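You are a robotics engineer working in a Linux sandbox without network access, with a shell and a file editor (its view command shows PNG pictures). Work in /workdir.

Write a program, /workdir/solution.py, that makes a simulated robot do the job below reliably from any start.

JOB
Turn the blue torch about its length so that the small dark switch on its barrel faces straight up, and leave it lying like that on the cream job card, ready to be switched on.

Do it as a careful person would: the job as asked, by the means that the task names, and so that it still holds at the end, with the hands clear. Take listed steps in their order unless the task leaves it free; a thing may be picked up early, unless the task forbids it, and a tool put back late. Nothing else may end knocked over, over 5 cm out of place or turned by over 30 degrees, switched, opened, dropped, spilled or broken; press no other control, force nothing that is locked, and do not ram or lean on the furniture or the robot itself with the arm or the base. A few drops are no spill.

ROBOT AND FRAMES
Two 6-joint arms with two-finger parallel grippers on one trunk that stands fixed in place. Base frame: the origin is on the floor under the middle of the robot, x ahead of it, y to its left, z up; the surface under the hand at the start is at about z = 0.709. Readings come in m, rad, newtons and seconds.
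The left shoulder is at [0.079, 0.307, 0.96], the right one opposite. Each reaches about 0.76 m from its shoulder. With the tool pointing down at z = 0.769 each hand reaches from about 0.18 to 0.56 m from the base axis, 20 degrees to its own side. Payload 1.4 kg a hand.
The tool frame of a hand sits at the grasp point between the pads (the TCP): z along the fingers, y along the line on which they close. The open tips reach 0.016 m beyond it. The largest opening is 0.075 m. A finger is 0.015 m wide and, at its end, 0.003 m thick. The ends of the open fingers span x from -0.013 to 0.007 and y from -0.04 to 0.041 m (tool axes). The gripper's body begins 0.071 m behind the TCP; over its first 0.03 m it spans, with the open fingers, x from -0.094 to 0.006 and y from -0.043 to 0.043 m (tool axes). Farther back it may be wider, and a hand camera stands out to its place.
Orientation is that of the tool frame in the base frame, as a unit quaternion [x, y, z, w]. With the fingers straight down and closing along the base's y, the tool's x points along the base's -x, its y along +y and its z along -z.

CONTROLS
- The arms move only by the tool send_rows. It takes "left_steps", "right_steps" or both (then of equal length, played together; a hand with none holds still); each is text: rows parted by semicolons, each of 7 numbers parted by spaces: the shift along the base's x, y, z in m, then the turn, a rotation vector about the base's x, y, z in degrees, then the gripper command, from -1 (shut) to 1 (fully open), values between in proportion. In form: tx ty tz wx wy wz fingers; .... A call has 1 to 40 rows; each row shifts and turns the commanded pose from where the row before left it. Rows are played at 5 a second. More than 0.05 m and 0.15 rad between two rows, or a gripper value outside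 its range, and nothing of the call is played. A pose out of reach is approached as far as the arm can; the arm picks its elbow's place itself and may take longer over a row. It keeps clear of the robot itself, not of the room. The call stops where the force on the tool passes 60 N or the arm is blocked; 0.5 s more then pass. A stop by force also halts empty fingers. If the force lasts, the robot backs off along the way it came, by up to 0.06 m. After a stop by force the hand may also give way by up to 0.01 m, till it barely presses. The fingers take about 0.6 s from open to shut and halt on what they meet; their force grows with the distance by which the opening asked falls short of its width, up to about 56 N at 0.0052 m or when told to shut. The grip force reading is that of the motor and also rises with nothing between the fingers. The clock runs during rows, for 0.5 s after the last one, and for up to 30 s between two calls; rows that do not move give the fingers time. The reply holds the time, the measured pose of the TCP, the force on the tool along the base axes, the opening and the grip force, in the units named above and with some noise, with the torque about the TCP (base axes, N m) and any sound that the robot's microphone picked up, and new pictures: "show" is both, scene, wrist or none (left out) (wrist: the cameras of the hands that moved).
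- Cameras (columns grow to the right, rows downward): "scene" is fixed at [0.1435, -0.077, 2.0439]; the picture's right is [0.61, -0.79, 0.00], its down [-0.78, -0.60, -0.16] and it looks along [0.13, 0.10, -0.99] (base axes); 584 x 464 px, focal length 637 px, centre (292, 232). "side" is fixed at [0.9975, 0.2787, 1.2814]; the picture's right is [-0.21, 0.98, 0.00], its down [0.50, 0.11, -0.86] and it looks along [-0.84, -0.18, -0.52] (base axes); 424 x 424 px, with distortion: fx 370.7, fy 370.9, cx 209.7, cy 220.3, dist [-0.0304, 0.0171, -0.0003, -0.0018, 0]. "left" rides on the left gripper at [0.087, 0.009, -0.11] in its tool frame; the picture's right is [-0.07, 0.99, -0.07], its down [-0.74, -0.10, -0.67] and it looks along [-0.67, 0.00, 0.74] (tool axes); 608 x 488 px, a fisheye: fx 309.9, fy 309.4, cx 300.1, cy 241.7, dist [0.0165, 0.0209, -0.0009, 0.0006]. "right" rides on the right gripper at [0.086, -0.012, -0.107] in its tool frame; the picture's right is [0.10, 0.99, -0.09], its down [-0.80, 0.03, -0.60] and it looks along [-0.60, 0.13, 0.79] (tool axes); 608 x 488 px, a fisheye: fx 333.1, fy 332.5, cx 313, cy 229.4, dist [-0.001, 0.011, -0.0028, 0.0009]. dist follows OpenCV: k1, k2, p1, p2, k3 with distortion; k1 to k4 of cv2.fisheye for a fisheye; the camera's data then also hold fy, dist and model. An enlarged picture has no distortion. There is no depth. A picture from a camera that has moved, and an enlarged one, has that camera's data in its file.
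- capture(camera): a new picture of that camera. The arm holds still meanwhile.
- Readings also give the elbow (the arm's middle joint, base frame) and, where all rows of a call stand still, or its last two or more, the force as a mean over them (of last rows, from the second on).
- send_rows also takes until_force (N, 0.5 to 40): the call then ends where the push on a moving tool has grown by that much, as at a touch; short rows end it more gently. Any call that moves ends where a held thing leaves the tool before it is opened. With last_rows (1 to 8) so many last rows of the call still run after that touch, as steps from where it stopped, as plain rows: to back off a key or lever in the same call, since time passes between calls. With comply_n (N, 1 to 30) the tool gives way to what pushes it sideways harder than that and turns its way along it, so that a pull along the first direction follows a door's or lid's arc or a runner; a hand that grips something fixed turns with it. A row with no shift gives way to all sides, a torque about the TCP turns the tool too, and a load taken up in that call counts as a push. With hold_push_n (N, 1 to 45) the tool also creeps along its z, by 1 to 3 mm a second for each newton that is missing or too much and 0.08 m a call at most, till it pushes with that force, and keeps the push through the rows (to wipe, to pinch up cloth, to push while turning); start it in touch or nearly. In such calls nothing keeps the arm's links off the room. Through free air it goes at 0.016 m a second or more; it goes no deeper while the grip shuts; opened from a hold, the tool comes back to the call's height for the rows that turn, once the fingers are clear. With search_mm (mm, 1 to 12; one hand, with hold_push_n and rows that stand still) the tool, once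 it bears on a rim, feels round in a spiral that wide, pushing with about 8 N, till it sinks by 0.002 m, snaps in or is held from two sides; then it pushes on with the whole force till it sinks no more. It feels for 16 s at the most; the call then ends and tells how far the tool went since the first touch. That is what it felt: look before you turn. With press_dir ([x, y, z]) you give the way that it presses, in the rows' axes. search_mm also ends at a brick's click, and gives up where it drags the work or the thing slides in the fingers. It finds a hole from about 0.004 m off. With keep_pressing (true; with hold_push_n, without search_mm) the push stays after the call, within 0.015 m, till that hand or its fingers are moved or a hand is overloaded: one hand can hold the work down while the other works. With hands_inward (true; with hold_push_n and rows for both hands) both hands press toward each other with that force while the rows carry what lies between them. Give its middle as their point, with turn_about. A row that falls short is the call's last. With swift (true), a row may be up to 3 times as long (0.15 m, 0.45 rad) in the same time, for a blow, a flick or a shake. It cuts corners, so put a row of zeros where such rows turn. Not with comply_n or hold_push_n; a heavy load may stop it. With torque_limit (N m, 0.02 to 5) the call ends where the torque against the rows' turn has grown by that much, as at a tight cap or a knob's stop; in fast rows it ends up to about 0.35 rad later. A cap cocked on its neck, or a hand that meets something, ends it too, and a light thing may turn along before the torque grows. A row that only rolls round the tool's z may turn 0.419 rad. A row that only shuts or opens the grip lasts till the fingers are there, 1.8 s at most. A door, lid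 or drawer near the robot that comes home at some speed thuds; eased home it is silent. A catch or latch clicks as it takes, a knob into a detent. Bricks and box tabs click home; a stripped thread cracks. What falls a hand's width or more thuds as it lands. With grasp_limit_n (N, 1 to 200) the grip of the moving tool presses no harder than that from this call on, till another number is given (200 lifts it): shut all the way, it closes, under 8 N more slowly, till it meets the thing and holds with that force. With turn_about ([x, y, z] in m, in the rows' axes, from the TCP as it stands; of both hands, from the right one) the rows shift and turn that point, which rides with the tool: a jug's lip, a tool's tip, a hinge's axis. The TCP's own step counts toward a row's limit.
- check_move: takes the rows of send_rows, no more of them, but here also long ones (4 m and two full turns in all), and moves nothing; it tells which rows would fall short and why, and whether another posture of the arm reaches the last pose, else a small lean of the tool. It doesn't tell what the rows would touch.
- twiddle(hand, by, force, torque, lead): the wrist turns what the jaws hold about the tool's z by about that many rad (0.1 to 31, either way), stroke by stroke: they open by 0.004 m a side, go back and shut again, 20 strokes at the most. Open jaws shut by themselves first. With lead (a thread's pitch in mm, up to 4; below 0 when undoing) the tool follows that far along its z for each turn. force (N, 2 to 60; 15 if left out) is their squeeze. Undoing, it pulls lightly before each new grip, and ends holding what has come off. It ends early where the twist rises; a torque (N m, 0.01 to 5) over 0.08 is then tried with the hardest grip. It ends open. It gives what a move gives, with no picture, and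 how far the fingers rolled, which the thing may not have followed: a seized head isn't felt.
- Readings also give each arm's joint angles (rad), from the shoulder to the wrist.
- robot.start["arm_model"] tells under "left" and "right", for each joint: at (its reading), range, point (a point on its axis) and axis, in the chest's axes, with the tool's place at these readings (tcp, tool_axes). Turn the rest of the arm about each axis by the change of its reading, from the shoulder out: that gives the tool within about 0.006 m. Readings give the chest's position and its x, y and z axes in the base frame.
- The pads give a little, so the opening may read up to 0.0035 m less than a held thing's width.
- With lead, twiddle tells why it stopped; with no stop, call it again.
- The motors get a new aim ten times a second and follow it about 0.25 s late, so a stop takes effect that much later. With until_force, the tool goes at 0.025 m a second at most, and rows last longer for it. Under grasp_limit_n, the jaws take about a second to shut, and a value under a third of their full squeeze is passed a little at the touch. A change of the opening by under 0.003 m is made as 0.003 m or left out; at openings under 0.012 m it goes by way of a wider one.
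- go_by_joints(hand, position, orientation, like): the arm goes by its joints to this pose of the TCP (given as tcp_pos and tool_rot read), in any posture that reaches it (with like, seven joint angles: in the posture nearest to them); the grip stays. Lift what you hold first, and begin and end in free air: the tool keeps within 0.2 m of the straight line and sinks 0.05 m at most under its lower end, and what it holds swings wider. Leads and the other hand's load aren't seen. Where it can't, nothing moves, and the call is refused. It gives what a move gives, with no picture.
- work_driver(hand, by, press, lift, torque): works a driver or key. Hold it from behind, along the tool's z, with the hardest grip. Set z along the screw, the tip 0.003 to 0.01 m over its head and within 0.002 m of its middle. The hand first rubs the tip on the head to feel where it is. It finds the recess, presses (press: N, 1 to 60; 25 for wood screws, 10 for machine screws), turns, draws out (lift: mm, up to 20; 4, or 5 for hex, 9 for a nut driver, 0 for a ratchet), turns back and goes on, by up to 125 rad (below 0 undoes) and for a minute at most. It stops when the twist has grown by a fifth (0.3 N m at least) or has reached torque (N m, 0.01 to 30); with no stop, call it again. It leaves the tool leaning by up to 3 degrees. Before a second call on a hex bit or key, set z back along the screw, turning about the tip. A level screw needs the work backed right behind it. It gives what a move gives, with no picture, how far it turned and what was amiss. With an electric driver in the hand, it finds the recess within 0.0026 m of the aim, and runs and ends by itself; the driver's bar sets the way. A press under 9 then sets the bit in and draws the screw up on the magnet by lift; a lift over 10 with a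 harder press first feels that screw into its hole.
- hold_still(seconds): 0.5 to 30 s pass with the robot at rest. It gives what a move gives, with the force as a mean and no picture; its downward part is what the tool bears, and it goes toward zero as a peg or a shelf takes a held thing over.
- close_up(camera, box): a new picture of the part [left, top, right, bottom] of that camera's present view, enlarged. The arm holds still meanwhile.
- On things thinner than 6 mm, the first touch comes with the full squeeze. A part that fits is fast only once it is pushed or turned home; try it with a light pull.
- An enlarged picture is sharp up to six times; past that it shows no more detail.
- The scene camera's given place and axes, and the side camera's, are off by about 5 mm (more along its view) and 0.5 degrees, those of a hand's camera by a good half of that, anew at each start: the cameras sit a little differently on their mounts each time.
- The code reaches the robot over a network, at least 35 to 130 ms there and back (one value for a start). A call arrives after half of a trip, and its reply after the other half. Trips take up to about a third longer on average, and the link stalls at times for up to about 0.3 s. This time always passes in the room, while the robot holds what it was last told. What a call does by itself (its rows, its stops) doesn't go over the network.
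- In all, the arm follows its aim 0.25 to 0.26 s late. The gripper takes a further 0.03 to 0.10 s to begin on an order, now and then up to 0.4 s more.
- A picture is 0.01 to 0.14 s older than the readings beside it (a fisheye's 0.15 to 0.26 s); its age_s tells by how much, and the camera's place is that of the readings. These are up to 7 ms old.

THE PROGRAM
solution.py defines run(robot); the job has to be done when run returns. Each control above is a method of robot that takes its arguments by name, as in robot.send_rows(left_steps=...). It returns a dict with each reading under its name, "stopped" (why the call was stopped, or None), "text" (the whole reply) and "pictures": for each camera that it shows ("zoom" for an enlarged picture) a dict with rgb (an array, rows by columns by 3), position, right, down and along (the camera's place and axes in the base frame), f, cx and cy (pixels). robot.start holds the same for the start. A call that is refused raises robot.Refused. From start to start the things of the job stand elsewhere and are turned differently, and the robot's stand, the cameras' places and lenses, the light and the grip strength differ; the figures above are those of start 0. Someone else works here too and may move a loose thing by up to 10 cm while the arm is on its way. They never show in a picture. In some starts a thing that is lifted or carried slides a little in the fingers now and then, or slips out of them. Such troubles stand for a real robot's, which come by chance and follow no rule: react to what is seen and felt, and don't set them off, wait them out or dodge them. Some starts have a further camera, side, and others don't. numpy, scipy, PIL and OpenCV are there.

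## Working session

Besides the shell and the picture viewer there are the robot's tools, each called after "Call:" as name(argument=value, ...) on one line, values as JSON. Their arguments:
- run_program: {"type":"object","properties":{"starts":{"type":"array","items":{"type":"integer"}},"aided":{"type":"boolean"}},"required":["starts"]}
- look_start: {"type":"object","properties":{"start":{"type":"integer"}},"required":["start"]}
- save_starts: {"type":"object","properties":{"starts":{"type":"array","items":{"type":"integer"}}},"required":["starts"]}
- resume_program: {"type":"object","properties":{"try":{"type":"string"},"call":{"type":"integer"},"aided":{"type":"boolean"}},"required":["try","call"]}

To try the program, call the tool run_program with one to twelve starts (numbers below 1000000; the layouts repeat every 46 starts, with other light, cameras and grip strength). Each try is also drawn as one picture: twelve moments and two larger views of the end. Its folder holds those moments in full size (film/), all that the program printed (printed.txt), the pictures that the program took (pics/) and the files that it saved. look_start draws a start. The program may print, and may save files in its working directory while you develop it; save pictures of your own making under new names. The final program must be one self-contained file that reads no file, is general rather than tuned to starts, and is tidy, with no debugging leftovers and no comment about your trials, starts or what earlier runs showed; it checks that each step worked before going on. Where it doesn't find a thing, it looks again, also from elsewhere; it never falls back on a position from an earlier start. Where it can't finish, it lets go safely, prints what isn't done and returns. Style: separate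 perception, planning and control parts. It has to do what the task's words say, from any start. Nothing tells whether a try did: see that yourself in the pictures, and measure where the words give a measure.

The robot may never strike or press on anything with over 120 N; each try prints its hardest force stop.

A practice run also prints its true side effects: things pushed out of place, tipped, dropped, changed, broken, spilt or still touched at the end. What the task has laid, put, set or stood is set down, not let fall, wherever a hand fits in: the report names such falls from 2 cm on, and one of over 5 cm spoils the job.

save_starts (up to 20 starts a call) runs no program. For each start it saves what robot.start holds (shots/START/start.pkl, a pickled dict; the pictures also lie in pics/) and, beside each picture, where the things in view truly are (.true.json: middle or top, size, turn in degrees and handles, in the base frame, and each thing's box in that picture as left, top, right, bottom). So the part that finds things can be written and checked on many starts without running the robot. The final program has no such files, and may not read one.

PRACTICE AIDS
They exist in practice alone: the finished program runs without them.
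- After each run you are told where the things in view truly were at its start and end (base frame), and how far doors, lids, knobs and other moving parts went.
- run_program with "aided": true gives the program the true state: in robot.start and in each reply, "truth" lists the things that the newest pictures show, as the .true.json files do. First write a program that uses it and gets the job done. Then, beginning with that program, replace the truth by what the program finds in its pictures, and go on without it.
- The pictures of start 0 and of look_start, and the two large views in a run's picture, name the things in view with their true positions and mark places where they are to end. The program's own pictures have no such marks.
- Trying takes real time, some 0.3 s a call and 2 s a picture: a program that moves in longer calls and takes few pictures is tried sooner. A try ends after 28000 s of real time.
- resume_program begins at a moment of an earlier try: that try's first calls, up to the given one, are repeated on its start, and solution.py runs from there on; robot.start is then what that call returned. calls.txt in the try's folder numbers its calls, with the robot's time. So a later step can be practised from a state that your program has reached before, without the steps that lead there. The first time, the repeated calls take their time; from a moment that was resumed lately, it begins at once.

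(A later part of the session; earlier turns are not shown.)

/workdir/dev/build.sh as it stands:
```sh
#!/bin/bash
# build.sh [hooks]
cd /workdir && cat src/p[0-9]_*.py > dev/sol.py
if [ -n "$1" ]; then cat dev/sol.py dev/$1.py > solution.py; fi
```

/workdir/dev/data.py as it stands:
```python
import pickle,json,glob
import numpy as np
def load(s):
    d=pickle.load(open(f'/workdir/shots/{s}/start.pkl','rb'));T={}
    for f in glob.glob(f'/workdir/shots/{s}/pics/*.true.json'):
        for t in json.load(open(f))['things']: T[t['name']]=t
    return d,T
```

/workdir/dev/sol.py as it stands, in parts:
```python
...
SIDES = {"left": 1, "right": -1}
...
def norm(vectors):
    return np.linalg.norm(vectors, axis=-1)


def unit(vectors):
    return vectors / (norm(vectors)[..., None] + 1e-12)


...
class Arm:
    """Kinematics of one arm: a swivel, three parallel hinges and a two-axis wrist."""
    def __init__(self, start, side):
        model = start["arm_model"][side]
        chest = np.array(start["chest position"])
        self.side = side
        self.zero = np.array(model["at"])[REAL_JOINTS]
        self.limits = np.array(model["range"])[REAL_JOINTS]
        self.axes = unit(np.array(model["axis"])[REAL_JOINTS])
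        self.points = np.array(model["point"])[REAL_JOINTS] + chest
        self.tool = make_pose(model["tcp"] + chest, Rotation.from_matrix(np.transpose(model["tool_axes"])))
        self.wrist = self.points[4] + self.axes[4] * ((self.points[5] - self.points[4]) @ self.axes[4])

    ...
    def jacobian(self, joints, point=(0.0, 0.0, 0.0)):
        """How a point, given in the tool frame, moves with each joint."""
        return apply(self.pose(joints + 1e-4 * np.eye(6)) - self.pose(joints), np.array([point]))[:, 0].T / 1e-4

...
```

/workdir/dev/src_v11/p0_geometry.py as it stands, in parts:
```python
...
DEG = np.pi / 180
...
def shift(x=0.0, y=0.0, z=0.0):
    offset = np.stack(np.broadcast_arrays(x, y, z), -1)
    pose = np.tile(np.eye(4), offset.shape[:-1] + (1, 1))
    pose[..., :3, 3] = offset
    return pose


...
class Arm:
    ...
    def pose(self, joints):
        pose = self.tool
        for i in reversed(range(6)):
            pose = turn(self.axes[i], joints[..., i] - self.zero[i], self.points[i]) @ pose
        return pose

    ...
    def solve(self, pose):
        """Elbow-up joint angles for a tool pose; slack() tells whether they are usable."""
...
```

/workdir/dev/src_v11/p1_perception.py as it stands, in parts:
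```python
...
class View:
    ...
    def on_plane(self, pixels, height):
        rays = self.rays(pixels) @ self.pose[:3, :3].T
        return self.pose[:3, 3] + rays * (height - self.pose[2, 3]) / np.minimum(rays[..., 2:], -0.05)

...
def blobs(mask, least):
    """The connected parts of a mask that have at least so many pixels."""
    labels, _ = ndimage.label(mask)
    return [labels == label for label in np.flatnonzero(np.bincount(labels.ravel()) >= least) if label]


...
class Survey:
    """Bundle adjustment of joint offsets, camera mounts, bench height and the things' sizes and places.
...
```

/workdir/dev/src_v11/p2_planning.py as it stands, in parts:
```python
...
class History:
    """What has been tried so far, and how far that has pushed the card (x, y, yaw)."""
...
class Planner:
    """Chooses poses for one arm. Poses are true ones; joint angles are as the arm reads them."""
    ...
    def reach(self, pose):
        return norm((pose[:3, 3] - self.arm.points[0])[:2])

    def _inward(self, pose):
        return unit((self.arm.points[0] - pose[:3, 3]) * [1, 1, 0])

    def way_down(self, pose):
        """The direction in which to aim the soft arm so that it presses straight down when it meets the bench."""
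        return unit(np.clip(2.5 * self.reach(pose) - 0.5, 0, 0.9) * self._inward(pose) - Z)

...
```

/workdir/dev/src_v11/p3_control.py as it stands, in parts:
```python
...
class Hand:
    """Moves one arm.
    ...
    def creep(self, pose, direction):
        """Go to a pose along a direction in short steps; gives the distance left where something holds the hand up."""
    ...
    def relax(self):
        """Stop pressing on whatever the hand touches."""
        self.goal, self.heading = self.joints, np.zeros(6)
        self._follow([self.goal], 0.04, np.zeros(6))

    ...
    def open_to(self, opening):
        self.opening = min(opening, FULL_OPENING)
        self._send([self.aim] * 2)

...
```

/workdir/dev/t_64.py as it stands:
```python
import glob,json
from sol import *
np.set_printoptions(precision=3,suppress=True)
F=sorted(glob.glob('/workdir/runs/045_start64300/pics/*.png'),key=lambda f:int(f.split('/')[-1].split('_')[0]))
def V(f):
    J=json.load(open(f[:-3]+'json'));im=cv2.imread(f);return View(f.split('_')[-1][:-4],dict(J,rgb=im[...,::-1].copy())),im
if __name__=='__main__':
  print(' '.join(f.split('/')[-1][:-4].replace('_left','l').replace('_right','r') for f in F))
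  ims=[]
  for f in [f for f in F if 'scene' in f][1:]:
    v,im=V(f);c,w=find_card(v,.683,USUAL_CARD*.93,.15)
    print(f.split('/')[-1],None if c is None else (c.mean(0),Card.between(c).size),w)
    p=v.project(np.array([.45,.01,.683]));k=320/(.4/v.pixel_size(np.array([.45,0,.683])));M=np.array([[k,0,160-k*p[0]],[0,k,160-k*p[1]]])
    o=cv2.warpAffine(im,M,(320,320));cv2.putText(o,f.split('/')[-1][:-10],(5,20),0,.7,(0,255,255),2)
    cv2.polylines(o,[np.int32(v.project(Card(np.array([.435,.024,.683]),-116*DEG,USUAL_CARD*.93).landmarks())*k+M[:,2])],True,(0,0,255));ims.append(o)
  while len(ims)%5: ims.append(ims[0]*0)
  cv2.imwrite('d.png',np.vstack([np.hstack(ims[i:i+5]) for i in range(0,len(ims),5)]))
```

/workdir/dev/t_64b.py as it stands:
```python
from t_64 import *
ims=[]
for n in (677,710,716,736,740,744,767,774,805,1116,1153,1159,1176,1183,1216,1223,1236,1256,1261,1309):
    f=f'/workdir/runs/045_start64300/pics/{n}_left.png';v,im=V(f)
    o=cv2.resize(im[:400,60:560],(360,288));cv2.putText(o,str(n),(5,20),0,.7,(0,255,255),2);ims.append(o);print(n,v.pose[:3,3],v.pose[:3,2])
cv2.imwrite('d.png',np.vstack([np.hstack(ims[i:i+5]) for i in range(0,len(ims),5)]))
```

View /workdir/dev/d.png

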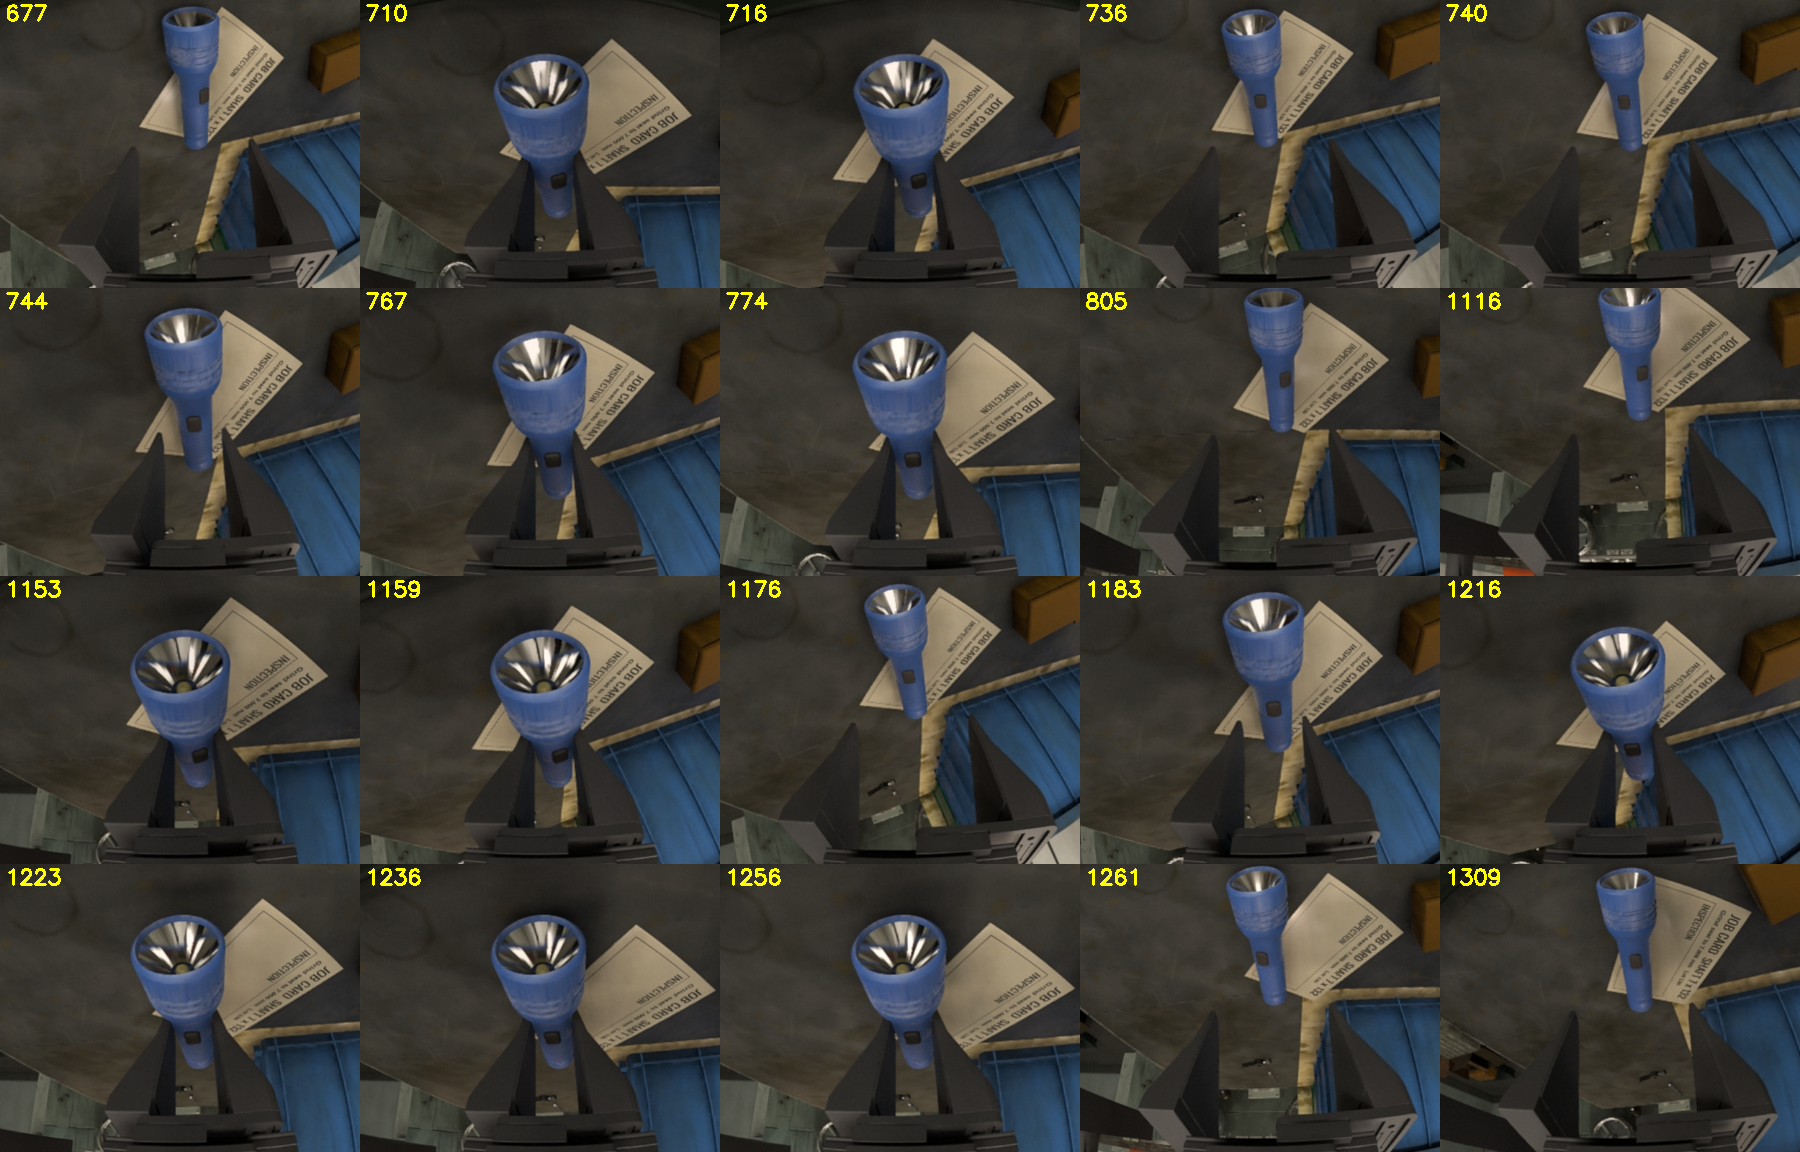

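```bash
cd /workdir/dev && cat > t_64c.py <<'E'
from t_64 import *
inw=np.array([np.cos(-26*DEG),np.sin(-26*DEG),0]);al=np.cross(Z,inw);c0=None;row=[]
for f in F:
    n=int(f.split('/')[-1].split('_')[0])
    if 'left' not in f or n<250: continue
    v,im=V(f)
    m=ndimage.binary_opening((v.light>1.6)&(abs(v.tint+.09)<.13),iterations=2);m[230:]=0
    B=blobs(m,800)
    if not B: row.append(f'{n}:?');continue
    b=max(B,key=np.sum);P=v.on_plane(np.argwhere(b)[:,::-1].astype(float),.676)
    c=P[np.argmax(P@(al-inw))]
    if c0 is None:c0=c
    row.append(f"{n}{'^' if v.pose[2,3]>.82 else ''}:{(c-c0)@inw*1e3:.0f},{(c-c0)@al*1e3:.0f}")
print(' '.join(row))
E
python t_64c.py; sed -i 's/^for n in .*/for n in (1176,1179,1183,1216,1223,1236,1240,1244,1250,1256,1261,1267,1270,1281,1288):/' t_64b.py; python t_64b.py; grep -n "" /workdir/runs/045_start64300/calls.txt | sed -n 1115,1185p | cut -d: -f2 | tr '\n' ';' | sed 's/ s send_rows//g'
```

```text
254:0,0 259:-1,14 262:3,16 280:-83,-64 287:-83,-62 301:-68,-88 303:-73,-93 305:-72,-93 307:-72,-92 309:-68,-91 311:-68,-92 313:-57,-86 315:-62,-93 317:-55,-85 323:-3,2 327:9,7 330:11,3 344:-64,-74 365:-87,15 382:-77,2 384:-77,0 386:-73,-1 388:-74,0 390:-73,3 392:-77,3 394:-77,3 396:-76,6 398:-73,8 400:-73,8 405:-62,23 409^:-79,22 412:-79,19 448:-86,18 454:-84,19 468:-83,21 470:-82,21 472:-80,21 477^:-79,15 481^:-81,15 484:-80,13 513:-85,14 519:-84,14 534:-83,16 536:-81,16 542^:-73,12 547^:-84,8 551:-83,8 584:-89,10 590:-87,12 606:-87,15 608:-83,15 613^:-82,10 616^:-84,10 622:-83,9 647:-92,13 653:-89,14 668:-83,13 670:-82,13 672:-80,13 677^:-76,10 680^:-78,10 684:-77,7 710:-79,10 716:-76,9 736^:-57,-1 740^:-57,-1 744:-56,-1 767:-57,2 774:-59,4 785:-59,3 787:-59,3 789:-59,3 791:-59,3 793:-59,3 795:-59,3 797:-59,3 799:-58,2 805^:-59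,2 810^:-59,0 813:-59,-0 840:-60,3 848:-59,4 861:-58,7 863:-56,6 865:-55,7 870^:-56,4 873^:-56,5 877:-55,5 900:-52,6 906:-55,6 916:-50,5 918:-51,5 920:-51,5 922:-50,5 924:-50,5 926:-48,3 931^:-48,0 934^:-48,0 937:-47,3 961:-53,8 967:-52,6 981:-51,7 983:-50,7 988^:-33,5 992^:-48,6 995:-49,3 1021:-58,8 1027:-57,9 1041:-57,10 1043:-56,11 1045:-56,11 1047:-52,11 1053^:-54,8 1058^:-53,6 1063:-53,7 1088:-44,13 1094:-47,13 1105:-45,12 1107:-45,13 1109:-46,13 1111:-43,13 1116^:-39,3 1119^:-41,11 1122:-41,11 1153:-52,13 1159:-50,14 1176^:-27,8 1179^:-29,7 1183:-28,9 1216:-29,10 1223:-32,11 1236:-30,10 1238:-30,10 1240:-30,10 1242:-27,8 1244:-27,9 1246:-27,9 1248:-26,8 1250:-25,8 1252:-24,8 1254:-22,7 1256:-21,8 1261^:-22,7 1267^:-21,7 1270:-20,8 1281^:-20,10 1288^:-24,9 1302:-17,7 1304:-14,6 1309^:-11,7
1176 [0.385 0.139 0.832] [ 0.196 -0.886 -0.421]
1179 [0.384 0.133 0.843] [ 0.211 -0.858 -0.469]
1183 [0.398 0.122 0.798] [ 0.219 -0.862 -0.458]
1216 [0.397 0.132 0.794] [ 0.296 -0.844 -0.447]
1223 [0.432 0.134 0.793] [-0.015 -0.899 -0.438]
1236 [0.432 0.137 0.773] [-0.031 -0.9   -0.435]
1240 [0.433 0.137 0.773] [-0.031 -0.9   -0.435]
1244 [0.436 0.134 0.773] [-0.029 -0.9   -0.435]
1250 [0.438 0.132 0.773] [-0.029 -0.9   -0.436]
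1256 [0.442 0.13  0.774] [-0.028 -0.9   -0.436]
1261 [0.438 0.138 0.848] [-0.026 -0.901 -0.433]
1267 [0.388 0.128 0.849] [ 0.132 -0.859 -0.495]
1270 [0.402 0.117 0.806] [ 0.127 -0.844 -0.52 ]
1281 [0.411 0.118 0.831] [ 0.138 -0.839 -0.526]
1288 [0.493 0.123 0.833] [-0.256 -0.828 -0.499]
1115 1363.0;1116 1363.0 s capture;1117 1365.9 s check_move;1118 1367.6;1119 1367.7 s capture;1120 1369.6;1121 1371.4;1122 1372.5;1123 1372.6 s capture;1124 1374.0;1125 1375.1;1126 1376.3;1127 1377.4;1128 1378.6;1129 1379.7;1130 1380.9;1131 1382.0;1132 1383.2;1133 1385.0;1134 1386.1;1135 1387.2;1136 1388.4;1137 1389.6;1138 1390.7;1139 1391.9;1140 1393.0;1141 1394.2;1142 1395.3;1143 1396.5;1144 1397.6;1145 1398.8;1146 1399.9;1147 1401.1;1148 1402.3;1149 1403.4;1150 1404.6;1151 1405.7;1152 1406.9;1153 1408.0;1154 1409.4;1155 1410.5;1156 1410.6 s capture;1157 1411.0 s check_move;1158 1412.2;1159 1413.7;1160 1415.3;1161 1416.9;1162 1418.4;1163 1418.5 s capture;1164 1420.2;1165 1421.3;1166 1422.4;1167 1423.6;1168 1424.7;1169 1425.9;1170 1427.0;1171 1428.2;1172 1429.4;1173 1430.5;1174 1431.7;1175 1431.7 s capture;1176 1432.9;1177 1433.0 s capture;1178 1434.1;1179 1434.2 s capture;1180 1435.4;1181 1435.6 s capture;1182 1436.8;1183 1436.8 s capture;1184 1438.0;1185 1438.0 s capture;
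```

View /workdir/dev/d.png

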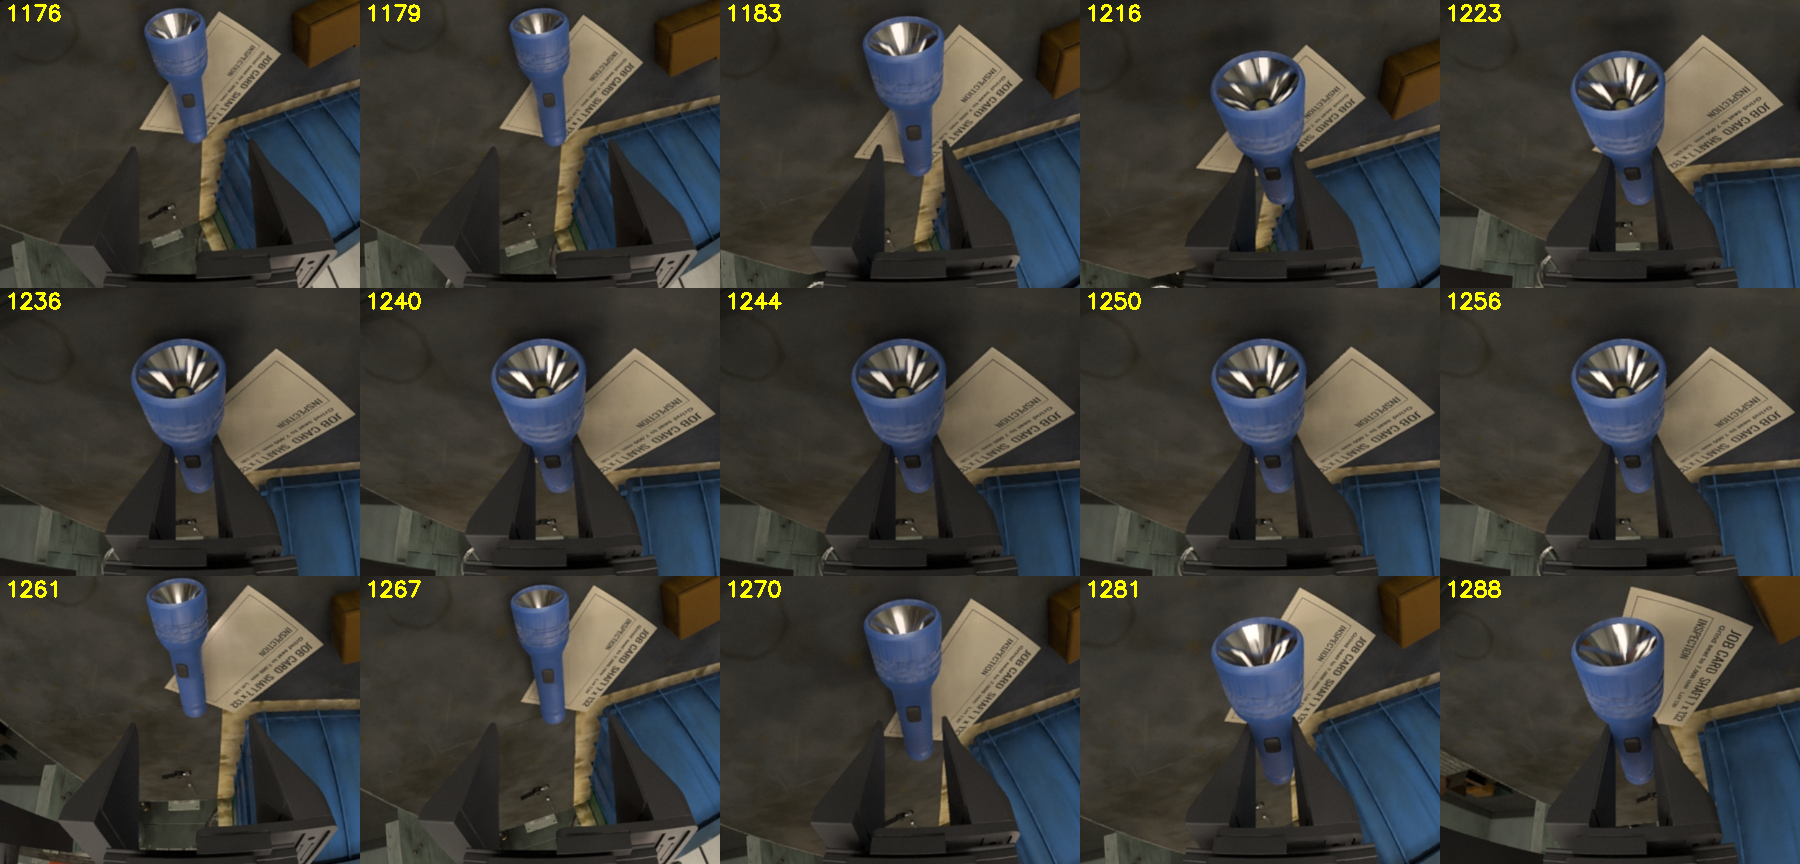

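```bash
cd /workdir/dev && cat > t_lay2.py <<'E'
import glob,pickle,sys
from sol import *
np.set_printoptions(precision=1,suppress=True,linewidth=200)
R=[]
for f in sorted(sum((glob.glob(f'/workdir/runs/{p}_*/log.pkl') for p in sys.argv[1:]),[])):
    try:L=pickle.load(open(f,'rb'))
    except Exception: continue
    if 'arm_model' not in L['start']: continue
    arms={s:Arm(L['start'],s) for s in SIDES};M=L['moves']
    for i,m in enumerate(M):
        if 'relax' in m['by'] and 'creep' in M[i-1]['by'] and M[i-1]['opening']==0:
            j=i-1
            while 'creep' in M[j]['by']: j-=1
            a=arms[m['side']];p0=M[j]['pose'];out=unit((p0[:3,3]-a.points[0])*[1,1,0]);B=np.array([out,np.cross(Z,out),Z])
            path=np.array([B@(x['pose']-p0)[:3,3] for x in M[j:i+2]])*1e3
            aim=np.array([B@(a.pose(x['aims'][-1])-a.pose(x['q1']))[:3,3] for x in M[j:i+2]])*1e3
            F=np.array([B@x['F'] for x in M[j:i+2]]);k=min(i+4,len(M)-1)
            cm=B@np.subtract(M[k]['card']['centre'],M[j]['card']['centre'])*1e3 if M[j].get('card') else np.full(3,np.nan)
            R.append(dict(run=f.split('/')[3],t=m['clock'],side=m['side'],reach=norm((p0[:3,3]-a.points[0])[:2]),path=path,aim=aim,F=F,cm=cm,z=B@p0[:3,2],q=np.array([x['q1'] for x in M[j:i+2]]),qa=np.array([x['aims'][-1] for x in M[j:i+2]]),arm=a))
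pickle.dump(R,open('lays.pkl','wb'))
print(len(R));S=np.array([r['path'][-2] for r in R]);C=np.array([r['cm'] for r in R]);re=np.array([r['reach'] for r in R])
for lo,hi in ((0,.28),(.28,.36),(.36,.44),(.44,.52),(.52,.9)):
    k=(re>lo)&(re<=hi)
    if k.any():print(lo,hi,k.sum(),'hand out',np.percentile(S[k,0],[0,10,50,90,100]),'card out',np.nanpercentile(C[k,0],[0,10,50,90,100]))
for r in sorted(R,key=lambda r:-norm(r['path'][-2,:2]))[:5]:
    print(r['run'],r['t'],r['side'],'reach %.2f'%r['reach'],'card',r['cm'],'z',r['z']*10)
    for n in ('path','aim','F'): print(' ',n,'out',r[n][:,0],'\n       z',r[n][:,2])
E
python t_lay2.py 02[5-9] '03?' '04?'
```

```text
166
0 0.28 24 hand out [-6.6 -3.6 -1.2  3.   7.9] card out [-6.5 -3.1 -0.4  0.   0.3]
0.28 0.36 38 hand out [-10.7  -5.1  -1.8   7.8  10.3] card out [-6.3 -1.2  0.   5.2  7.2]
0.36 0.44 24 hand out [-8.5 -5.3 -1.7  2.   4.9] card out [-0.6  0.   0.   2.1  7.6]
0.44 0.52 14 hand out [-6.9 -6.6 -5.   0.9  2.8] card out [-0.9 -0.2  0.   0.   8.1]
0.52 0.9 66 hand out [-22.4 -10.7  -6.9  -0.6   3.7] card out [-7.7 -6.3 -0.8  1.9  5.2]
033_start33 1205.5 right reach 0.62 card [0. 0. 0.] z [ 4.7  4.5 -7.6]
  path out [  0.   -5.5  -2.6 -11.  -10.6 -14.4 -14.6 -17.5 -19.6 -20.  -21.4 -22.4 -22.4] 
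       z [  0.  -12.2  -1.1 -12.2 -12.4 -15.8 -16.2 -20.8 -20.8 -20.8 -20.3 -21.2 -21.3]
  aim out [12.1 15.8 11.9 16.3 15.  16.2 14.4 14.  12.8  9.6  6.1  1.   1. ] 
       z [20.7 35.1 26.5 31.5 30.7 31.3 29.2 29.7 26.5 21.5 14.3  0.9  1. ]
  F out [-0.2  2.2  6.5 -1.1  9.4  9.1  8.6  9.   9.4  9.7  8.6  1.4 -1.8] 
       z [-2.2 -5.1 -4.5 -3.7 -4.4 -4.7 -4.7 -4.5 -4.9 -3.8 -2.5  0.1  0.5]
033_start33 540.5 right reach 0.64 card [-1.3  4.8  0. ] z [ 6.5 -2.3 -7.2]
  path out [  0.   -5.6  -5.4  -3.3  -2.7  -5.4  -8.3  -9.6 -11.4 -12.1 -12.4 -12.7 -12.6] 
       z [  0.   -7.9  -7.9 -10.3 -11.6 -17.3 -23.5 -23.6 -23.8 -22.8 -22.8 -23.3 -22.6]
  aim out [10.6 13.7 14.1 12.7 11.5 13.2 13.9 13.6 12.4  9.7  5.4  0.2  0.2] 
       z [19.3 24.7 22.9 21.3 17.5 19.3 29.  29.9 27.  21.2 14.   0.5 -0.2]
  F out [-0.2 -0.1 -7.3 -7.9 -2.  -7.5  6.2  9.1  6.4  9.3  0.5  5.9 -1. ] 
       z [-1.4 -2.  -1.7 -1.1 -1.2 -1.6 -4.7 -4.4 -4.1 -3.1 -1.7  1.1  0.9]
028_start35 600.5 right reach 0.63 card [0. 0. 0.] z [ 6.   2.1 -7.8]
  path out [  0.   -1.5  -2.1  -1.6  -1.7  -2.7  -2.7  -5.1  -5.5  -5.9  -7.5 -11.8 -12.4 -11.3] 
       z [  0.   -2.8  -8.3 -11.8 -13.5 -19.4 -22.9 -28.7 -28.1 -27.7 -27.7 -28.5 -28.8 -26.6]
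  aim out [ 5.4  3.8  4.3  4.1  4.   4.5  4.5  4.5  3.9  0.4 -3.3 -4.9  0.7 -0.4] 
       z [ 9.7  5.5  6.4  6.4  4.2  4.6  3.9 11.2 13.3  9.1  3.3 -3.4  0.2 -2. ]
  F out [-14.2  -4.   -4.6  -7.1  -1.   -2.3  -6.    3.5   8.7   8.6  -3.2  -4.6  10.6   1.7] 
       z [ 1.3 -1.2 -0.5 -0.3 -0.5  0.   0.3 -1.5 -2.1 -1.   0.1  1.3 -1.6  0.7]
035_start66 178.7 left reach 0.59 card [-4.1  1.1  0. ] z [ 5.  -5.8 -6.5]
  path out [  0.    1.9   1.2   0.6   0.8   0.8   0.7  -0.1   1.3   1.2   2.    0.9   0.3  -4.6  -6.6  -7.8  -9.9 -10.4 -11.2 -12.  -11.6] 
       z [  0.   -3.   -7.7 -15.3 -16.6 -24.9 -24.9 -33.  -33.6 -37.  -37.6 -41.9 -44.5 -46.6 -49.7 -51.5 -52.5 -52.7 -53.5 -53.4 -51.7]
  aim out [ 6.4  5.6  5.   5.5  5.8  5.9  6.3  7.3  6.8  6.9  6.1  6.9  6.7  8.9  8.6  7.2  5.8  2.5 -1.9  0.8  0.3] 
       z [10.3  9.3  6.4  8.7  8.  12.6 11.7 16.3 16.  16.3 13.6 14.  22.1 24.4 23.5 21.5 17.9 12.3  5.7 -0.2 -1.9]
  F out [-8.7 -8.3  0.5 -4.1 -3.8  1.2 -0.7  5.4  4.7 -1.8  4.7  4.4  8.7  9.4  9.   9.1 -2.9  5.7  7.1 -3.2 -4.6] 
       z [-4.2 -3.1 -0.8 -1.3 -2.  -1.  -1.5 -1.5 -0.6 -2.6 -1.5 -1.4 -3.  -2.2 -2.9 -2.5 -2.8 -1.4  0.7 -0.6  0.2]
031_start68 1579.3 right reach 0.58 card [-6.3  0.6  0. ] z [ 4.3 -5.5 -7.1]
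  path out [  0.   -0.7  -0.2  -0.7  -3.2  -5.1 -10.6 -10.8 -11.4 -11.5 -11.5 -10.9] 
       z [  0.   -1.2  -6.5 -10.8 -16.2 -18.  -18.5 -18.4 -17.8 -19.  -18.8 -18.1]
  aim out [ 4.5  4.5  3.8  3.5  5.2  2.4  5.5  3.7  0.8 -3.8 -0.  -0.6] 
       z [ 7.2  4.5  4.2  3.8  7.3 10.7 11.3  6.5 -0.6 -7.9 -0.2 -0.9]
  F out [-13.6  -4.7  -1.3   0.7  -5.9  12.2   6.5   7.7   7.3   8.5   3.7   0.3] 
       z [ 1.  -0.1 -0.6 -0.5 -0.3 -5.3 -3.  -2.6  0.5  1.7  0.2 -0.1]
```

```bash
cd /workdir/dev && python - <<'E'
from t_64 import *
C=[l.split() for l in open('/workdir/runs/045_start64300/calls.txt')]
caps=[c for c in C if c[-1]=='capture'];P=F[4:]
print(len(caps),len(P))
m={int(f.split('/')[-1].split('_')[0]):int(c[0]) for f,c in zip(P,caps)}
for a,b in ((716,736),(1159,1176)): print([(c[0],c[1]) for c in C if m[a]<=int(c[0])<=m[b]])
E
```

```text
190 190
[('664', '828.8'), ('665', '830.5'), ('666', '831.7'), ('667', '832.8'), ('668', '834.0'), ('669', '835.1'), ('670', '836.3'), ('671', '837.4'), ('672', '838.6'), ('673', '839.8'), ('674', '841.0'), ('675', '842.1'), ('676', '843.3'), ('677', '844.4'), ('678', '845.6'), ('679', '846.7'), ('680', '847.9'), ('681', '849.0'), ('682', '851.4'), ('683', '853.0'), ('684', '853.0')]
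[('1100', '1343.4'), ('1101', '1345.2'), ('1102', '1346.4'), ('1103', '1347.5'), ('1104', '1348.7'), ('1105', '1349.8'), ('1106', '1351.0'), ('1107', '1352.2'), ('1108', '1353.3'), ('1109', '1354.5'), ('1110', '1355.6'), ('1111', '1356.8'), ('1112', '1357.9'), ('1113', '1359.1'), ('1114', '1361.4'), ('1115', '1363.0'), ('1116', '1363.0')]
```

```bash
cd /workdir/dev && python - <<'E'
from data import load
import json,numpy as np
d,_=load(38)
model=json.dumps(d['arm_model'],default=lambda a:a.tolist())
open('x_lay.py','w').write(f'''
import json
_MODEL=json.loads({model!r})
np.set_printoptions(precision=1,suppress=True,linewidth=200)
def run(robot):
    r=robot.hold_still(seconds=0.5)
    class R:
        start=dict(r,arm_model=_MODEL); Refused=robot.Refused
        def send_rows(s,**k):
            s.last=robot.send_rows(**k); return s.last
    rb=R();arms={{s:Arm(rb.start,s) for s in SIDES}};sv=Survey(arms);sv.values['bench'][0]=.683
    h=Hand(rb,Planner(arms['left'],sv,History()));h.opening=0.0
    p0=h.pose;out=-h.planner._inward(p0);B=np.array([out,np.cross(Z,out),Z]);send=h._send
    print(p0[:3,3]*1e3,'reach',h.planner.reach(p0),'q',h.joints/DEG,'z',B@p0[:3,2]*10,'x',B@p0[:3,0]*10)
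    def log(*a,**k):
        send(*a,**k);print(B@(h.pose-p0)[:3,3]*1e3,'F',B@rb.last['left_ft_force'],'err',(h.arm.solve(h.aim)-h.joints)/DEG)
    h._send=log
    above=shift(z=-.013)@p0;down=h.planner.way_down(above)
    print(h.creep(above,-Z));print(h.creep(shift(*.04*down)@above,down));h.relax();h.open_to(h.width+.022)
''')
E
./build.sh x_lay
```

```text
(no output)
```

Call:
resume_program(try="045_start64300", call=664)

```text
start 64300: the program ran to its end; ended at 841 s after 11 calls; force stops 0; side effects: the hand isn't clear of torch; picture: runs/046_start64300/film.png
truly, at the start (base frame, m): torch middle [0.34, 0.151, 0.702], turned -173.0 degrees; job card middle [0.435, 0.024, 0.683], turned -116.0 degrees; shaft blank middle [0.539, -0.178, 0.841], turned -174.0 degrees; shaft blank middle [0.549, -0.164, 0.847], turned -176.0 degrees; dark green tray middle [0.349, 0.218, 0.697], turned -173.0 degrees; shaft blank middle [0.574, -0.188, 0.852], turned 7.0 degrees; shaft blank middle [0.569, -0.2, 0.855], turned 5.0 degrees; shaft blank middle [0.589, -0.156, 0.854], turned -171.0 degrees; shaft blank middle [0.337, 0.171, 0.69], turned -82.0 degrees; shaft blank middle [0.587, -0.197, 0.847], turned 3.0 degrees; shaft blank middle [0.598, -0.187, 0.845], turned -3.0 degrees; shaft blank middle [0.605, -0.206, 0.847], turned 2.0 degrees; shaft blank middle [0.612, -0.221, 0.848], turned -6.0 degrees; dog thumb screw middle [0.448, -0.304, 0.688], turned to 0.0 degrees (shut 0.0, open 810.0); driving dog middle [0.418, -0.321, 0.688], turned -151.0 degrees; shaft blank middle [0.635, -0.188, 0.842], turned -4.0 degrees
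truly, at the end (base frame, m): torch middle [0.423, 0.018, 0.702], turned 107.0 degrees; job card middle [0.45, 0.005, 0.683], turned -117.0 degrees; shaft blank middle [0.337, 0.171, 0.69], turned -82.0 degrees; dark green tray middle [0.349, 0.218, 0.697], turned -173.0 degrees; yellow gauge case lid middle [0.644, 0.084, 0.709], turned to -0.0 degrees (shut 0.0, open 110.0); yellow gauge case middle [0.643, 0.085, 0.694], turned -153.0 degrees; master shaft middle [0.643, 0.085, 0.69], turned 118.0 degrees; shaft blank middle [0.6, -0.114, 0.841], turned 93.0 degrees; shaft blank middle [0.549, -0.164, 0.847], turned -176.0 degrees; shaft blank middle [0.539, -0.178, 0.841], turned -174.0 degrees; shaft blank middle [0.589, -0.156, 0.854], turned -171.0 degrees; shaft blank middle [0.635, -0.12, 0.841], turned 95.0 degrees; shaft blank middle [0.633, -0.127, 0.847], turned 94.0 degrees; shaft blank middle [0.676, -0.1, 0.841], turned 95.0 degrees; shaft blank middle [0.635, -0.188, 0.842], turned -4.0 degrees; dog thumb screw middle [0.448, -0.304, 0.688], turned to 0.0 degrees (shut 0.0, open 810.0)
truly, parts that move: dog thumb screw turns from 0 (shut) to 810 (open) degrees: 0 at the start, 0 to 0 on the way, 0 at the end; yellow gauge case lid turns from 0 (shut) to 110 (open) degrees: -0 at the start, -0 to -0 on the way, -0 at the end; feed handwheel turns from -720 (shut) to 720 (open) degrees: 0 at the start, 0 to 0 on the way, 0 at the end; infeed lever turns from 0 (shut) to 50 (open) degrees: 0 at the start, 0 to 0 on the way, 0 at the end
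[421.6  25.2 721.2] reach 0.4541021312300573 q [ 41.3  47.3 104.    3.7  92.2 -36.1] z [ 4.2  0.1 -9.1] x [-7.   6.4 -3.2]
[ 2.2 -0.2 -0.4] F [ 0.8 -0.1 -0.1] err [-0.   1.3 -0.6  0.7 -0.   0.1]
[ 0.4 -0.4 -4.4] F [-3.8  0.4  0.2] err [-0.1  1.7 -0.7  0.3 -0.2  0.1]
[ -1.5  -0.8 -11.4] F [-2.8  1.1  2.3] err [-0.2  1.6 -0.6 -0.2 -0.2  0. ]
[ -0.2  -0.6 -12.9] F [-3.9  0.3  0.4] err [-0.3  1.5 -0.5 -0.2 -0.2 -0.1]
9.999264814597453e-05
[ -0.6  -0.2 -14.7] F [-0.2 -0.2  1. ] err [-0.2  1.8 -0.5  0.6 -0.2  0. ]
[ -2.4  -0.3 -17.1] F [-0.6  0.4  1.7] err [-0.2  1.9  0.  -0.1 -0.2 -0. ]
[  0.3  -0.4 -17.5] F [-0.6  0.3  3.7] err [-0.3  2.3  0.2  0.6 -0.4  0. ]
[  1.3   0.4 -17.6] F [ 0.1 -0.3  6.2] err [-0.2  2.8  0.9  0.6 -0.6  0.1]
0.03683434146422651
[  2.7   0.4 -16.3] F [-1.5  1.2 -1.8] err [-0.1  0.1 -0.   0.2 -0.3  0.1]
[  8.1   0.5 -12.3] F [ 1.2  1.8 -0.2] err [-0.1  0.5 -0.1  1.4 -0.5 -0.1]
```

```bash
cd /workdir && cp dev/solution_045.py solution.py && md5sum solution.py
```

```text
e5086b079da047d29cc6e4b2cd0775a7  solution.py
```

```bash
cd /workdir && cat > solution.py <<'E'
def run(robot):
    for key in ("left_tcp_pos", "left_ft_force", "left_joint angles", "left_grip_width"):
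        print(key, robot.start[key])
    robot.capture(camera="left")
E
```

```text
(no output)
```

Call:
resume_program(try="045_start64300", call=672)

```text
start 64300: the program ran to its end; ended at 839 s after 1 calls; force stops 0; side effects: torch is still touched; picture: runs/047_start64300/film.png
truly, at the start (base frame, m): torch middle [0.34, 0.151, 0.702], turned -173.0 degrees; job card middle [0.435, 0.024, 0.683], turned -116.0 degrees; shaft blank middle [0.539, -0.178, 0.841], turned -174.0 degrees; shaft blank middle [0.549, -0.164, 0.847], turned -176.0 degrees; dark green tray middle [0.349, 0.218, 0.697], turned -173.0 degrees; shaft blank middle [0.574, -0.188, 0.852], turned 7.0 degrees; shaft blank middle [0.569, -0.2, 0.855], turned 5.0 degrees; shaft blank middle [0.589, -0.156, 0.854], turned -171.0 degrees; shaft blank middle [0.337, 0.171, 0.69], turned -82.0 degrees; shaft blank middle [0.587, -0.197, 0.847], turned 3.0 degrees; shaft blank middle [0.598, -0.187, 0.845], turned -3.0 degrees; shaft blank middle [0.605, -0.206, 0.847], turned 2.0 degrees; shaft blank middle [0.612, -0.221, 0.848], turned -6.0 degrees; dog thumb screw middle [0.448, -0.304, 0.688], turned to 0.0 degrees (shut 0.0, open 810.0); driving dog middle [0.418, -0.321, 0.688], turned -151.0 degrees; shaft blank middle [0.635, -0.188, 0.842], turned -4.0 degrees
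truly, at the end (base frame, m): torch middle [0.415, 0.025, 0.703], turned 106.0 degrees; job card middle [0.448, 0.01, 0.683], turned -117.0 degrees; shaft blank middle [0.337, 0.171, 0.69], turned -82.0 degrees; dark green tray middle [0.349, 0.218, 0.697], turned -173.0 degrees; yellow gauge case lid middle [0.644, 0.084, 0.709], turned to -0.0 degrees (shut 0.0, open 110.0); yellow gauge case middle [0.643, 0.085, 0.694], turned -153.0 degrees; master shaft middle [0.643, 0.085, 0.69], turned 118.0 degrees; shaft blank middle [0.6, -0.114, 0.841], turned 93.0 degrees; shaft blank middle [0.549, -0.164, 0.847], turned -176.0 degrees; shaft blank middle [0.539, -0.178, 0.841], turned -174.0 degrees; shaft blank middle [0.589, -0.156, 0.854], turned -171.0 degrees; shaft blank middle [0.635, -0.12, 0.841], turned 95.0 degrees; shaft blank middle [0.633, -0.127, 0.847], turned 94.0 degrees; shaft blank middle [0.676, -0.1, 0.841], turned 95.0 degrees; dog thumb screw middle [0.448, -0.304, 0.688], turned to 0.0 degrees (shut 0.0, open 810.0); shaft blank middle [0.635, -0.188, 0.842], turned -4.0 degrees
truly, parts that move: dog thumb screw turns from 0 (shut) to 810 (open) degrees: 0 at the start, 0 to 0 on the way, 0 at the end; yellow gauge case lid turns from 0 (shut) to 110 (open) degrees: -0 at the start, -0 to -0 on the way, -0 at the end; feed handwheel turns from -720 (shut) to 720 (open) degrees: 0 at the start, 0 to 0 on the way, 0 at the end; infeed lever turns from 0 (shut) to 50 (open) degrees: 0 at the start, 0 to 0 on the way, 0 at the end; feed rate knob turns from 0 (shut) to 180 (open) degrees: 0 at the start, 0 to 0 on the way, 0 at the end
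left_tcp_pos [0.4106, 0.0284, 0.7031]
left_ft_force [-4.1, 4.4, 6.9]
left_joint angles [0.735, 0.855, 0.0, 1.859, -0.002, 1.616, -0.625]
left_grip_width 0.0254
```

Call:
resume_program(try="045_start64300", call=679)

```text
start 64300: the program ran to its end; ended at 847 s after 1 calls; force stops 0; side effects: torch is still touched; picture: runs/048_start64300/film.png
truly, at the start (base frame, m): torch middle [0.34, 0.151, 0.702], turned -173.0 degrees; job card middle [0.435, 0.024, 0.683], turned -116.0 degrees; shaft blank middle [0.539, -0.178, 0.841], turned -174.0 degrees; shaft blank middle [0.549, -0.164, 0.847], turned -176.0 degrees; dark green tray middle [0.349, 0.218, 0.697], turned -173.0 degrees; shaft blank middle [0.574, -0.188, 0.852], turned 7.0 degrees; shaft blank middle [0.569, -0.2, 0.855], turned 5.0 degrees; shaft blank middle [0.589, -0.156, 0.854], turned -171.0 degrees; shaft blank middle [0.337, 0.171, 0.69], turned -82.0 degrees; shaft blank middle [0.587, -0.197, 0.847], turned 3.0 degrees; shaft blank middle [0.598, -0.187, 0.845], turned -3.0 degrees; shaft blank middle [0.605, -0.206, 0.847], turned 2.0 degrees; shaft blank middle [0.612, -0.221, 0.848], turned -6.0 degrees; dog thumb screw middle [0.448, -0.304, 0.688], turned to 0.0 degrees (shut 0.0, open 810.0); driving dog middle [0.418, -0.321, 0.688], turned -151.0 degrees; shaft blank middle [0.635, -0.188, 0.842], turned -4.0 degrees
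truly, at the end (base frame, m): torch middle [0.438, 0.006, 0.706], turned 106.0 degrees; job card middle [0.468, -0.006, 0.683], turned -114.0 degrees; shaft blank middle [0.337, 0.171, 0.69], turned -82.0 degrees; yellow gauge case lid middle [0.644, 0.084, 0.709], turned to -0.0 degrees (shut 0.0, open 110.0); yellow gauge case middle [0.643, 0.085, 0.694], turned -153.0 degrees; dark green tray middle [0.349, 0.218, 0.697], turned -173.0 degrees; master shaft middle [0.643, 0.085, 0.69], turned 118.0 degrees; shaft blank middle [0.6, -0.114, 0.841], turned 93.0 degrees; shaft blank middle [0.549, -0.164, 0.847], turned -176.0 degrees; shaft blank middle [0.539, -0.178, 0.841], turned -174.0 degrees; shaft blank middle [0.589, -0.156, 0.854], turned -171.0 degrees; shaft blank middle [0.635, -0.12, 0.841], turned 95.0 degrees; shaft blank middle [0.633, -0.127, 0.847], turned 94.0 degrees; shaft blank middle [0.676, -0.1, 0.841], turned 95.0 degrees; dog thumb screw middle [0.448, -0.304, 0.688], turned to 0.0 degrees (shut 0.0, open 810.0); shaft blank middle [0.635, -0.188, 0.842], turned -4.0 degrees
truly, parts that move: dog thumb screw turns from 0 (shut) to 810 (open) degrees: 0 at the start, 0 to 0 on the way, 0 at the end; yellow gauge case lid turns from 0 (shut) to 110 (open) degrees: -0 at the start, -0 to -0 on the way, -0 at the end
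left_tcp_pos [0.4348, 0.0108, 0.7056]
left_ft_force [-3.3, 2.9, 4.5]
left_joint angles [0.73, 0.892, 0.0, 1.806, -0.075, 1.623, -0.634]
left_grip_width 0.0254
```

Call:
resume_program(try="045_start64300", call=680)

```text
start 64300: the program ran to its end; ended at 848 s after 1 calls; force stops 0; side effects: torch is still touched; picture: runs/049_start64300/film.png
truly, at the start (base frame, m): torch middle [0.34, 0.151, 0.702], turned -173.0 degrees; job card middle [0.435, 0.024, 0.683], turned -116.0 degrees; shaft blank middle [0.539, -0.178, 0.841], turned -174.0 degrees; shaft blank middle [0.549, -0.164, 0.847], turned -176.0 degrees; dark green tray middle [0.349, 0.218, 0.697], turned -173.0 degrees; shaft blank middle [0.574, -0.188, 0.852], turned 7.0 degrees; shaft blank middle [0.569, -0.2, 0.855], turned 5.0 degrees; shaft blank middle [0.589, -0.156, 0.854], turned -171.0 degrees; shaft blank middle [0.337, 0.171, 0.69], turned -82.0 degrees; shaft blank middle [0.587, -0.197, 0.847], turned 3.0 degrees; shaft blank middle [0.598, -0.187, 0.845], turned -3.0 degrees; shaft blank middle [0.605, -0.206, 0.847], turned 2.0 degrees; shaft blank middle [0.612, -0.221, 0.848], turned -6.0 degrees; dog thumb screw middle [0.448, -0.304, 0.688], turned to 0.0 degrees (shut 0.0, open 810.0); driving dog middle [0.418, -0.321, 0.688], turned -151.0 degrees; shaft blank middle [0.635, -0.188, 0.842], turned -4.0 degrees
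truly, at the end (base frame, m): torch middle [0.438, 0.006, 0.706], turned 105.0 degrees; job card middle [0.468, -0.006, 0.683], turned -114.0 degrees; shaft blank middle [0.337, 0.171, 0.69], turned -82.0 degrees; yellow gauge case lid middle [0.644, 0.084, 0.709], turned to -0.0 degrees (shut 0.0, open 110.0); yellow gauge case middle [0.643, 0.085, 0.694], turned -153.0 degrees; dark green tray middle [0.349, 0.218, 0.697], turned -173.0 degrees; master shaft middle [0.643, 0.085, 0.69], turned 118.0 degrees; shaft blank middle [0.6, -0.114, 0.841], turned 93.0 degrees; shaft blank middle [0.549, -0.164, 0.847], turned -176.0 degrees; shaft blank middle [0.539, -0.178, 0.841], turned -174.0 degrees; shaft blank middle [0.589, -0.156, 0.854], turned -171.0 degrees; shaft blank middle [0.635, -0.12, 0.841], turned 95.0 degrees; shaft blank middle [0.633, -0.127, 0.847], turned 94.0 degrees; shaft blank middle [0.676, -0.1, 0.841], turned 95.0 degrees; dog thumb screw middle [0.448, -0.304, 0.688], turned to 0.0 degrees (shut 0.0, open 810.0); shaft blank middle [0.635, -0.188, 0.842], turned -4.0 degrees
truly, parts that move: dog thumb screw turns from 0 (shut) to 810 (open) degrees: 0 at the start, 0 to 0 on the way, 0 at the end; yellow gauge case lid turns from 0 (shut) to 110 (open) degrees: -0 at the start, -0 to -0 on the way, -0 at the end
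left_tcp_pos [0.4351, 0.0111, 0.706]
left_ft_force [-1.5, 1.3, 0.5]
left_joint angles [0.728, 0.89, 0.0, 1.805, -0.068, 1.616, -0.637]
left_grip_width 0.0254
```

```bash
cd /workdir && cp dev/solution_045.py solution.py && md5sum solution.py
```

```text
e5086b079da047d29cc6e4b2cd0775a7  solution.py
```

```bash
cd /workdir/dev && python - <<'E'
from sol import *
from data import load
np.set_printoptions(precision=3,suppress=True,linewidth=200)
d,_=load(38);a=Arm(d,'left');print(a.limits.T)
q=np.array([0.735, 0.855, 1.859, -0.002, 1.616, -0.625]);p=a.pose(q)
inw=unit((a.points[0]-p[:3,3])*[1,1,0]);down=unit(.63*inw-Z)
q0=np.array([41.3,47.3,104,3.7,92.2,-36.1])*DEG;above=shift(z=-.013)@a.pose(q0)
for s in (0,.01,.02,.03,.04): print(s,a.solve(shift(*s*down)@above))
B=np.array([-inw,np.cross(Z,-inw),Z]);print(B@a.jacobian(q))
import pickle
R=pickle.load(open('lays.pkl','rb'))
for r in sorted(R,key=lambda r:r['q'][:,3].min())[:10]: print(r['run'],'q4 min %.3f aim %.3f'%(r['q'][:,3].min(),r['qa'][:,3].min()),len(r['path']),r['path'][-2],r['cm'])
E
grep -h "^   !" /workdir/runs/0{39,40,44}_*/printed.txt | cut -c1-200 | sed 's/[0-9.]\+/N/g' | sort | uniq -c | sort -rn | head
```

```text
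[[-2.583 -1.536  0.035 -1.536  0.035 -2.059]
 [ 3.019  2.059  3.054  1.536  3.107  2.059]]
0 [ 0.721  0.862  1.813  0.03   1.609 -0.63 ]
0.01 [ 0.722  0.874  1.838 -0.007  1.61  -0.629]
0.02 [ 0.722  0.888  1.863 -0.045  1.61  -0.629]
0.03 [ 0.723  0.902  1.886 -0.083  1.61  -0.628]
0.04 [ 0.724  0.918  1.907 -0.12   1.611 -0.627]
[[-0.    -0.256 -0.429 -0.231 -0.001 -0.025]
 [-0.444  0.019  0.032  0.017  0.166 -0.034]
 [ 0.    -0.423 -0.223 -0.067  0.03  -0.012]]
036_start62 q4 min -0.389 aim -0.380 17 [  7.875   2.662 -45.861] [0. 0. 1.]
037_start57 q4 min -0.343 aim -0.337 20 [ -4.075   3.028 -50.682] [0. 0. 0.]
026_start22 q4 min -0.321 aim -0.319 19 [ -0.424   2.014 -48.675] [ 2.766 -1.16   0.   ]
034_start34 q4 min -0.293 aim -0.270 8 [  5.646   0.099 -21.088] [1.377 0.324 0.   ]
030_start68 q4 min -0.291 aim -0.292 18 [  2.25    1.62  -47.921] [1.313 0.525 0.   ]
028_start31 q4 min -0.273 aim -0.264 18 [  1.955   0.086 -47.47 ] [ 7.591 -0.62   0.   ]
031_start68 q4 min -0.271 aim -0.271 19 [  1.165   1.068 -48.876] [0. 0. 0.]
034_start34 q4 min -0.269 aim -0.253 9 [  8.669  -0.867 -18.748] [5.505 1.302 0.   ]
034_start34 q4 min -0.268 aim -0.249 9 [  8.423   0.098 -17.078] [4.124 0.997 0.   ]
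034_start34 q4 min -0.265 aim -0.250 8 [  6.677   1.944 -19.932] [3.605 0.057 0.   ]
```

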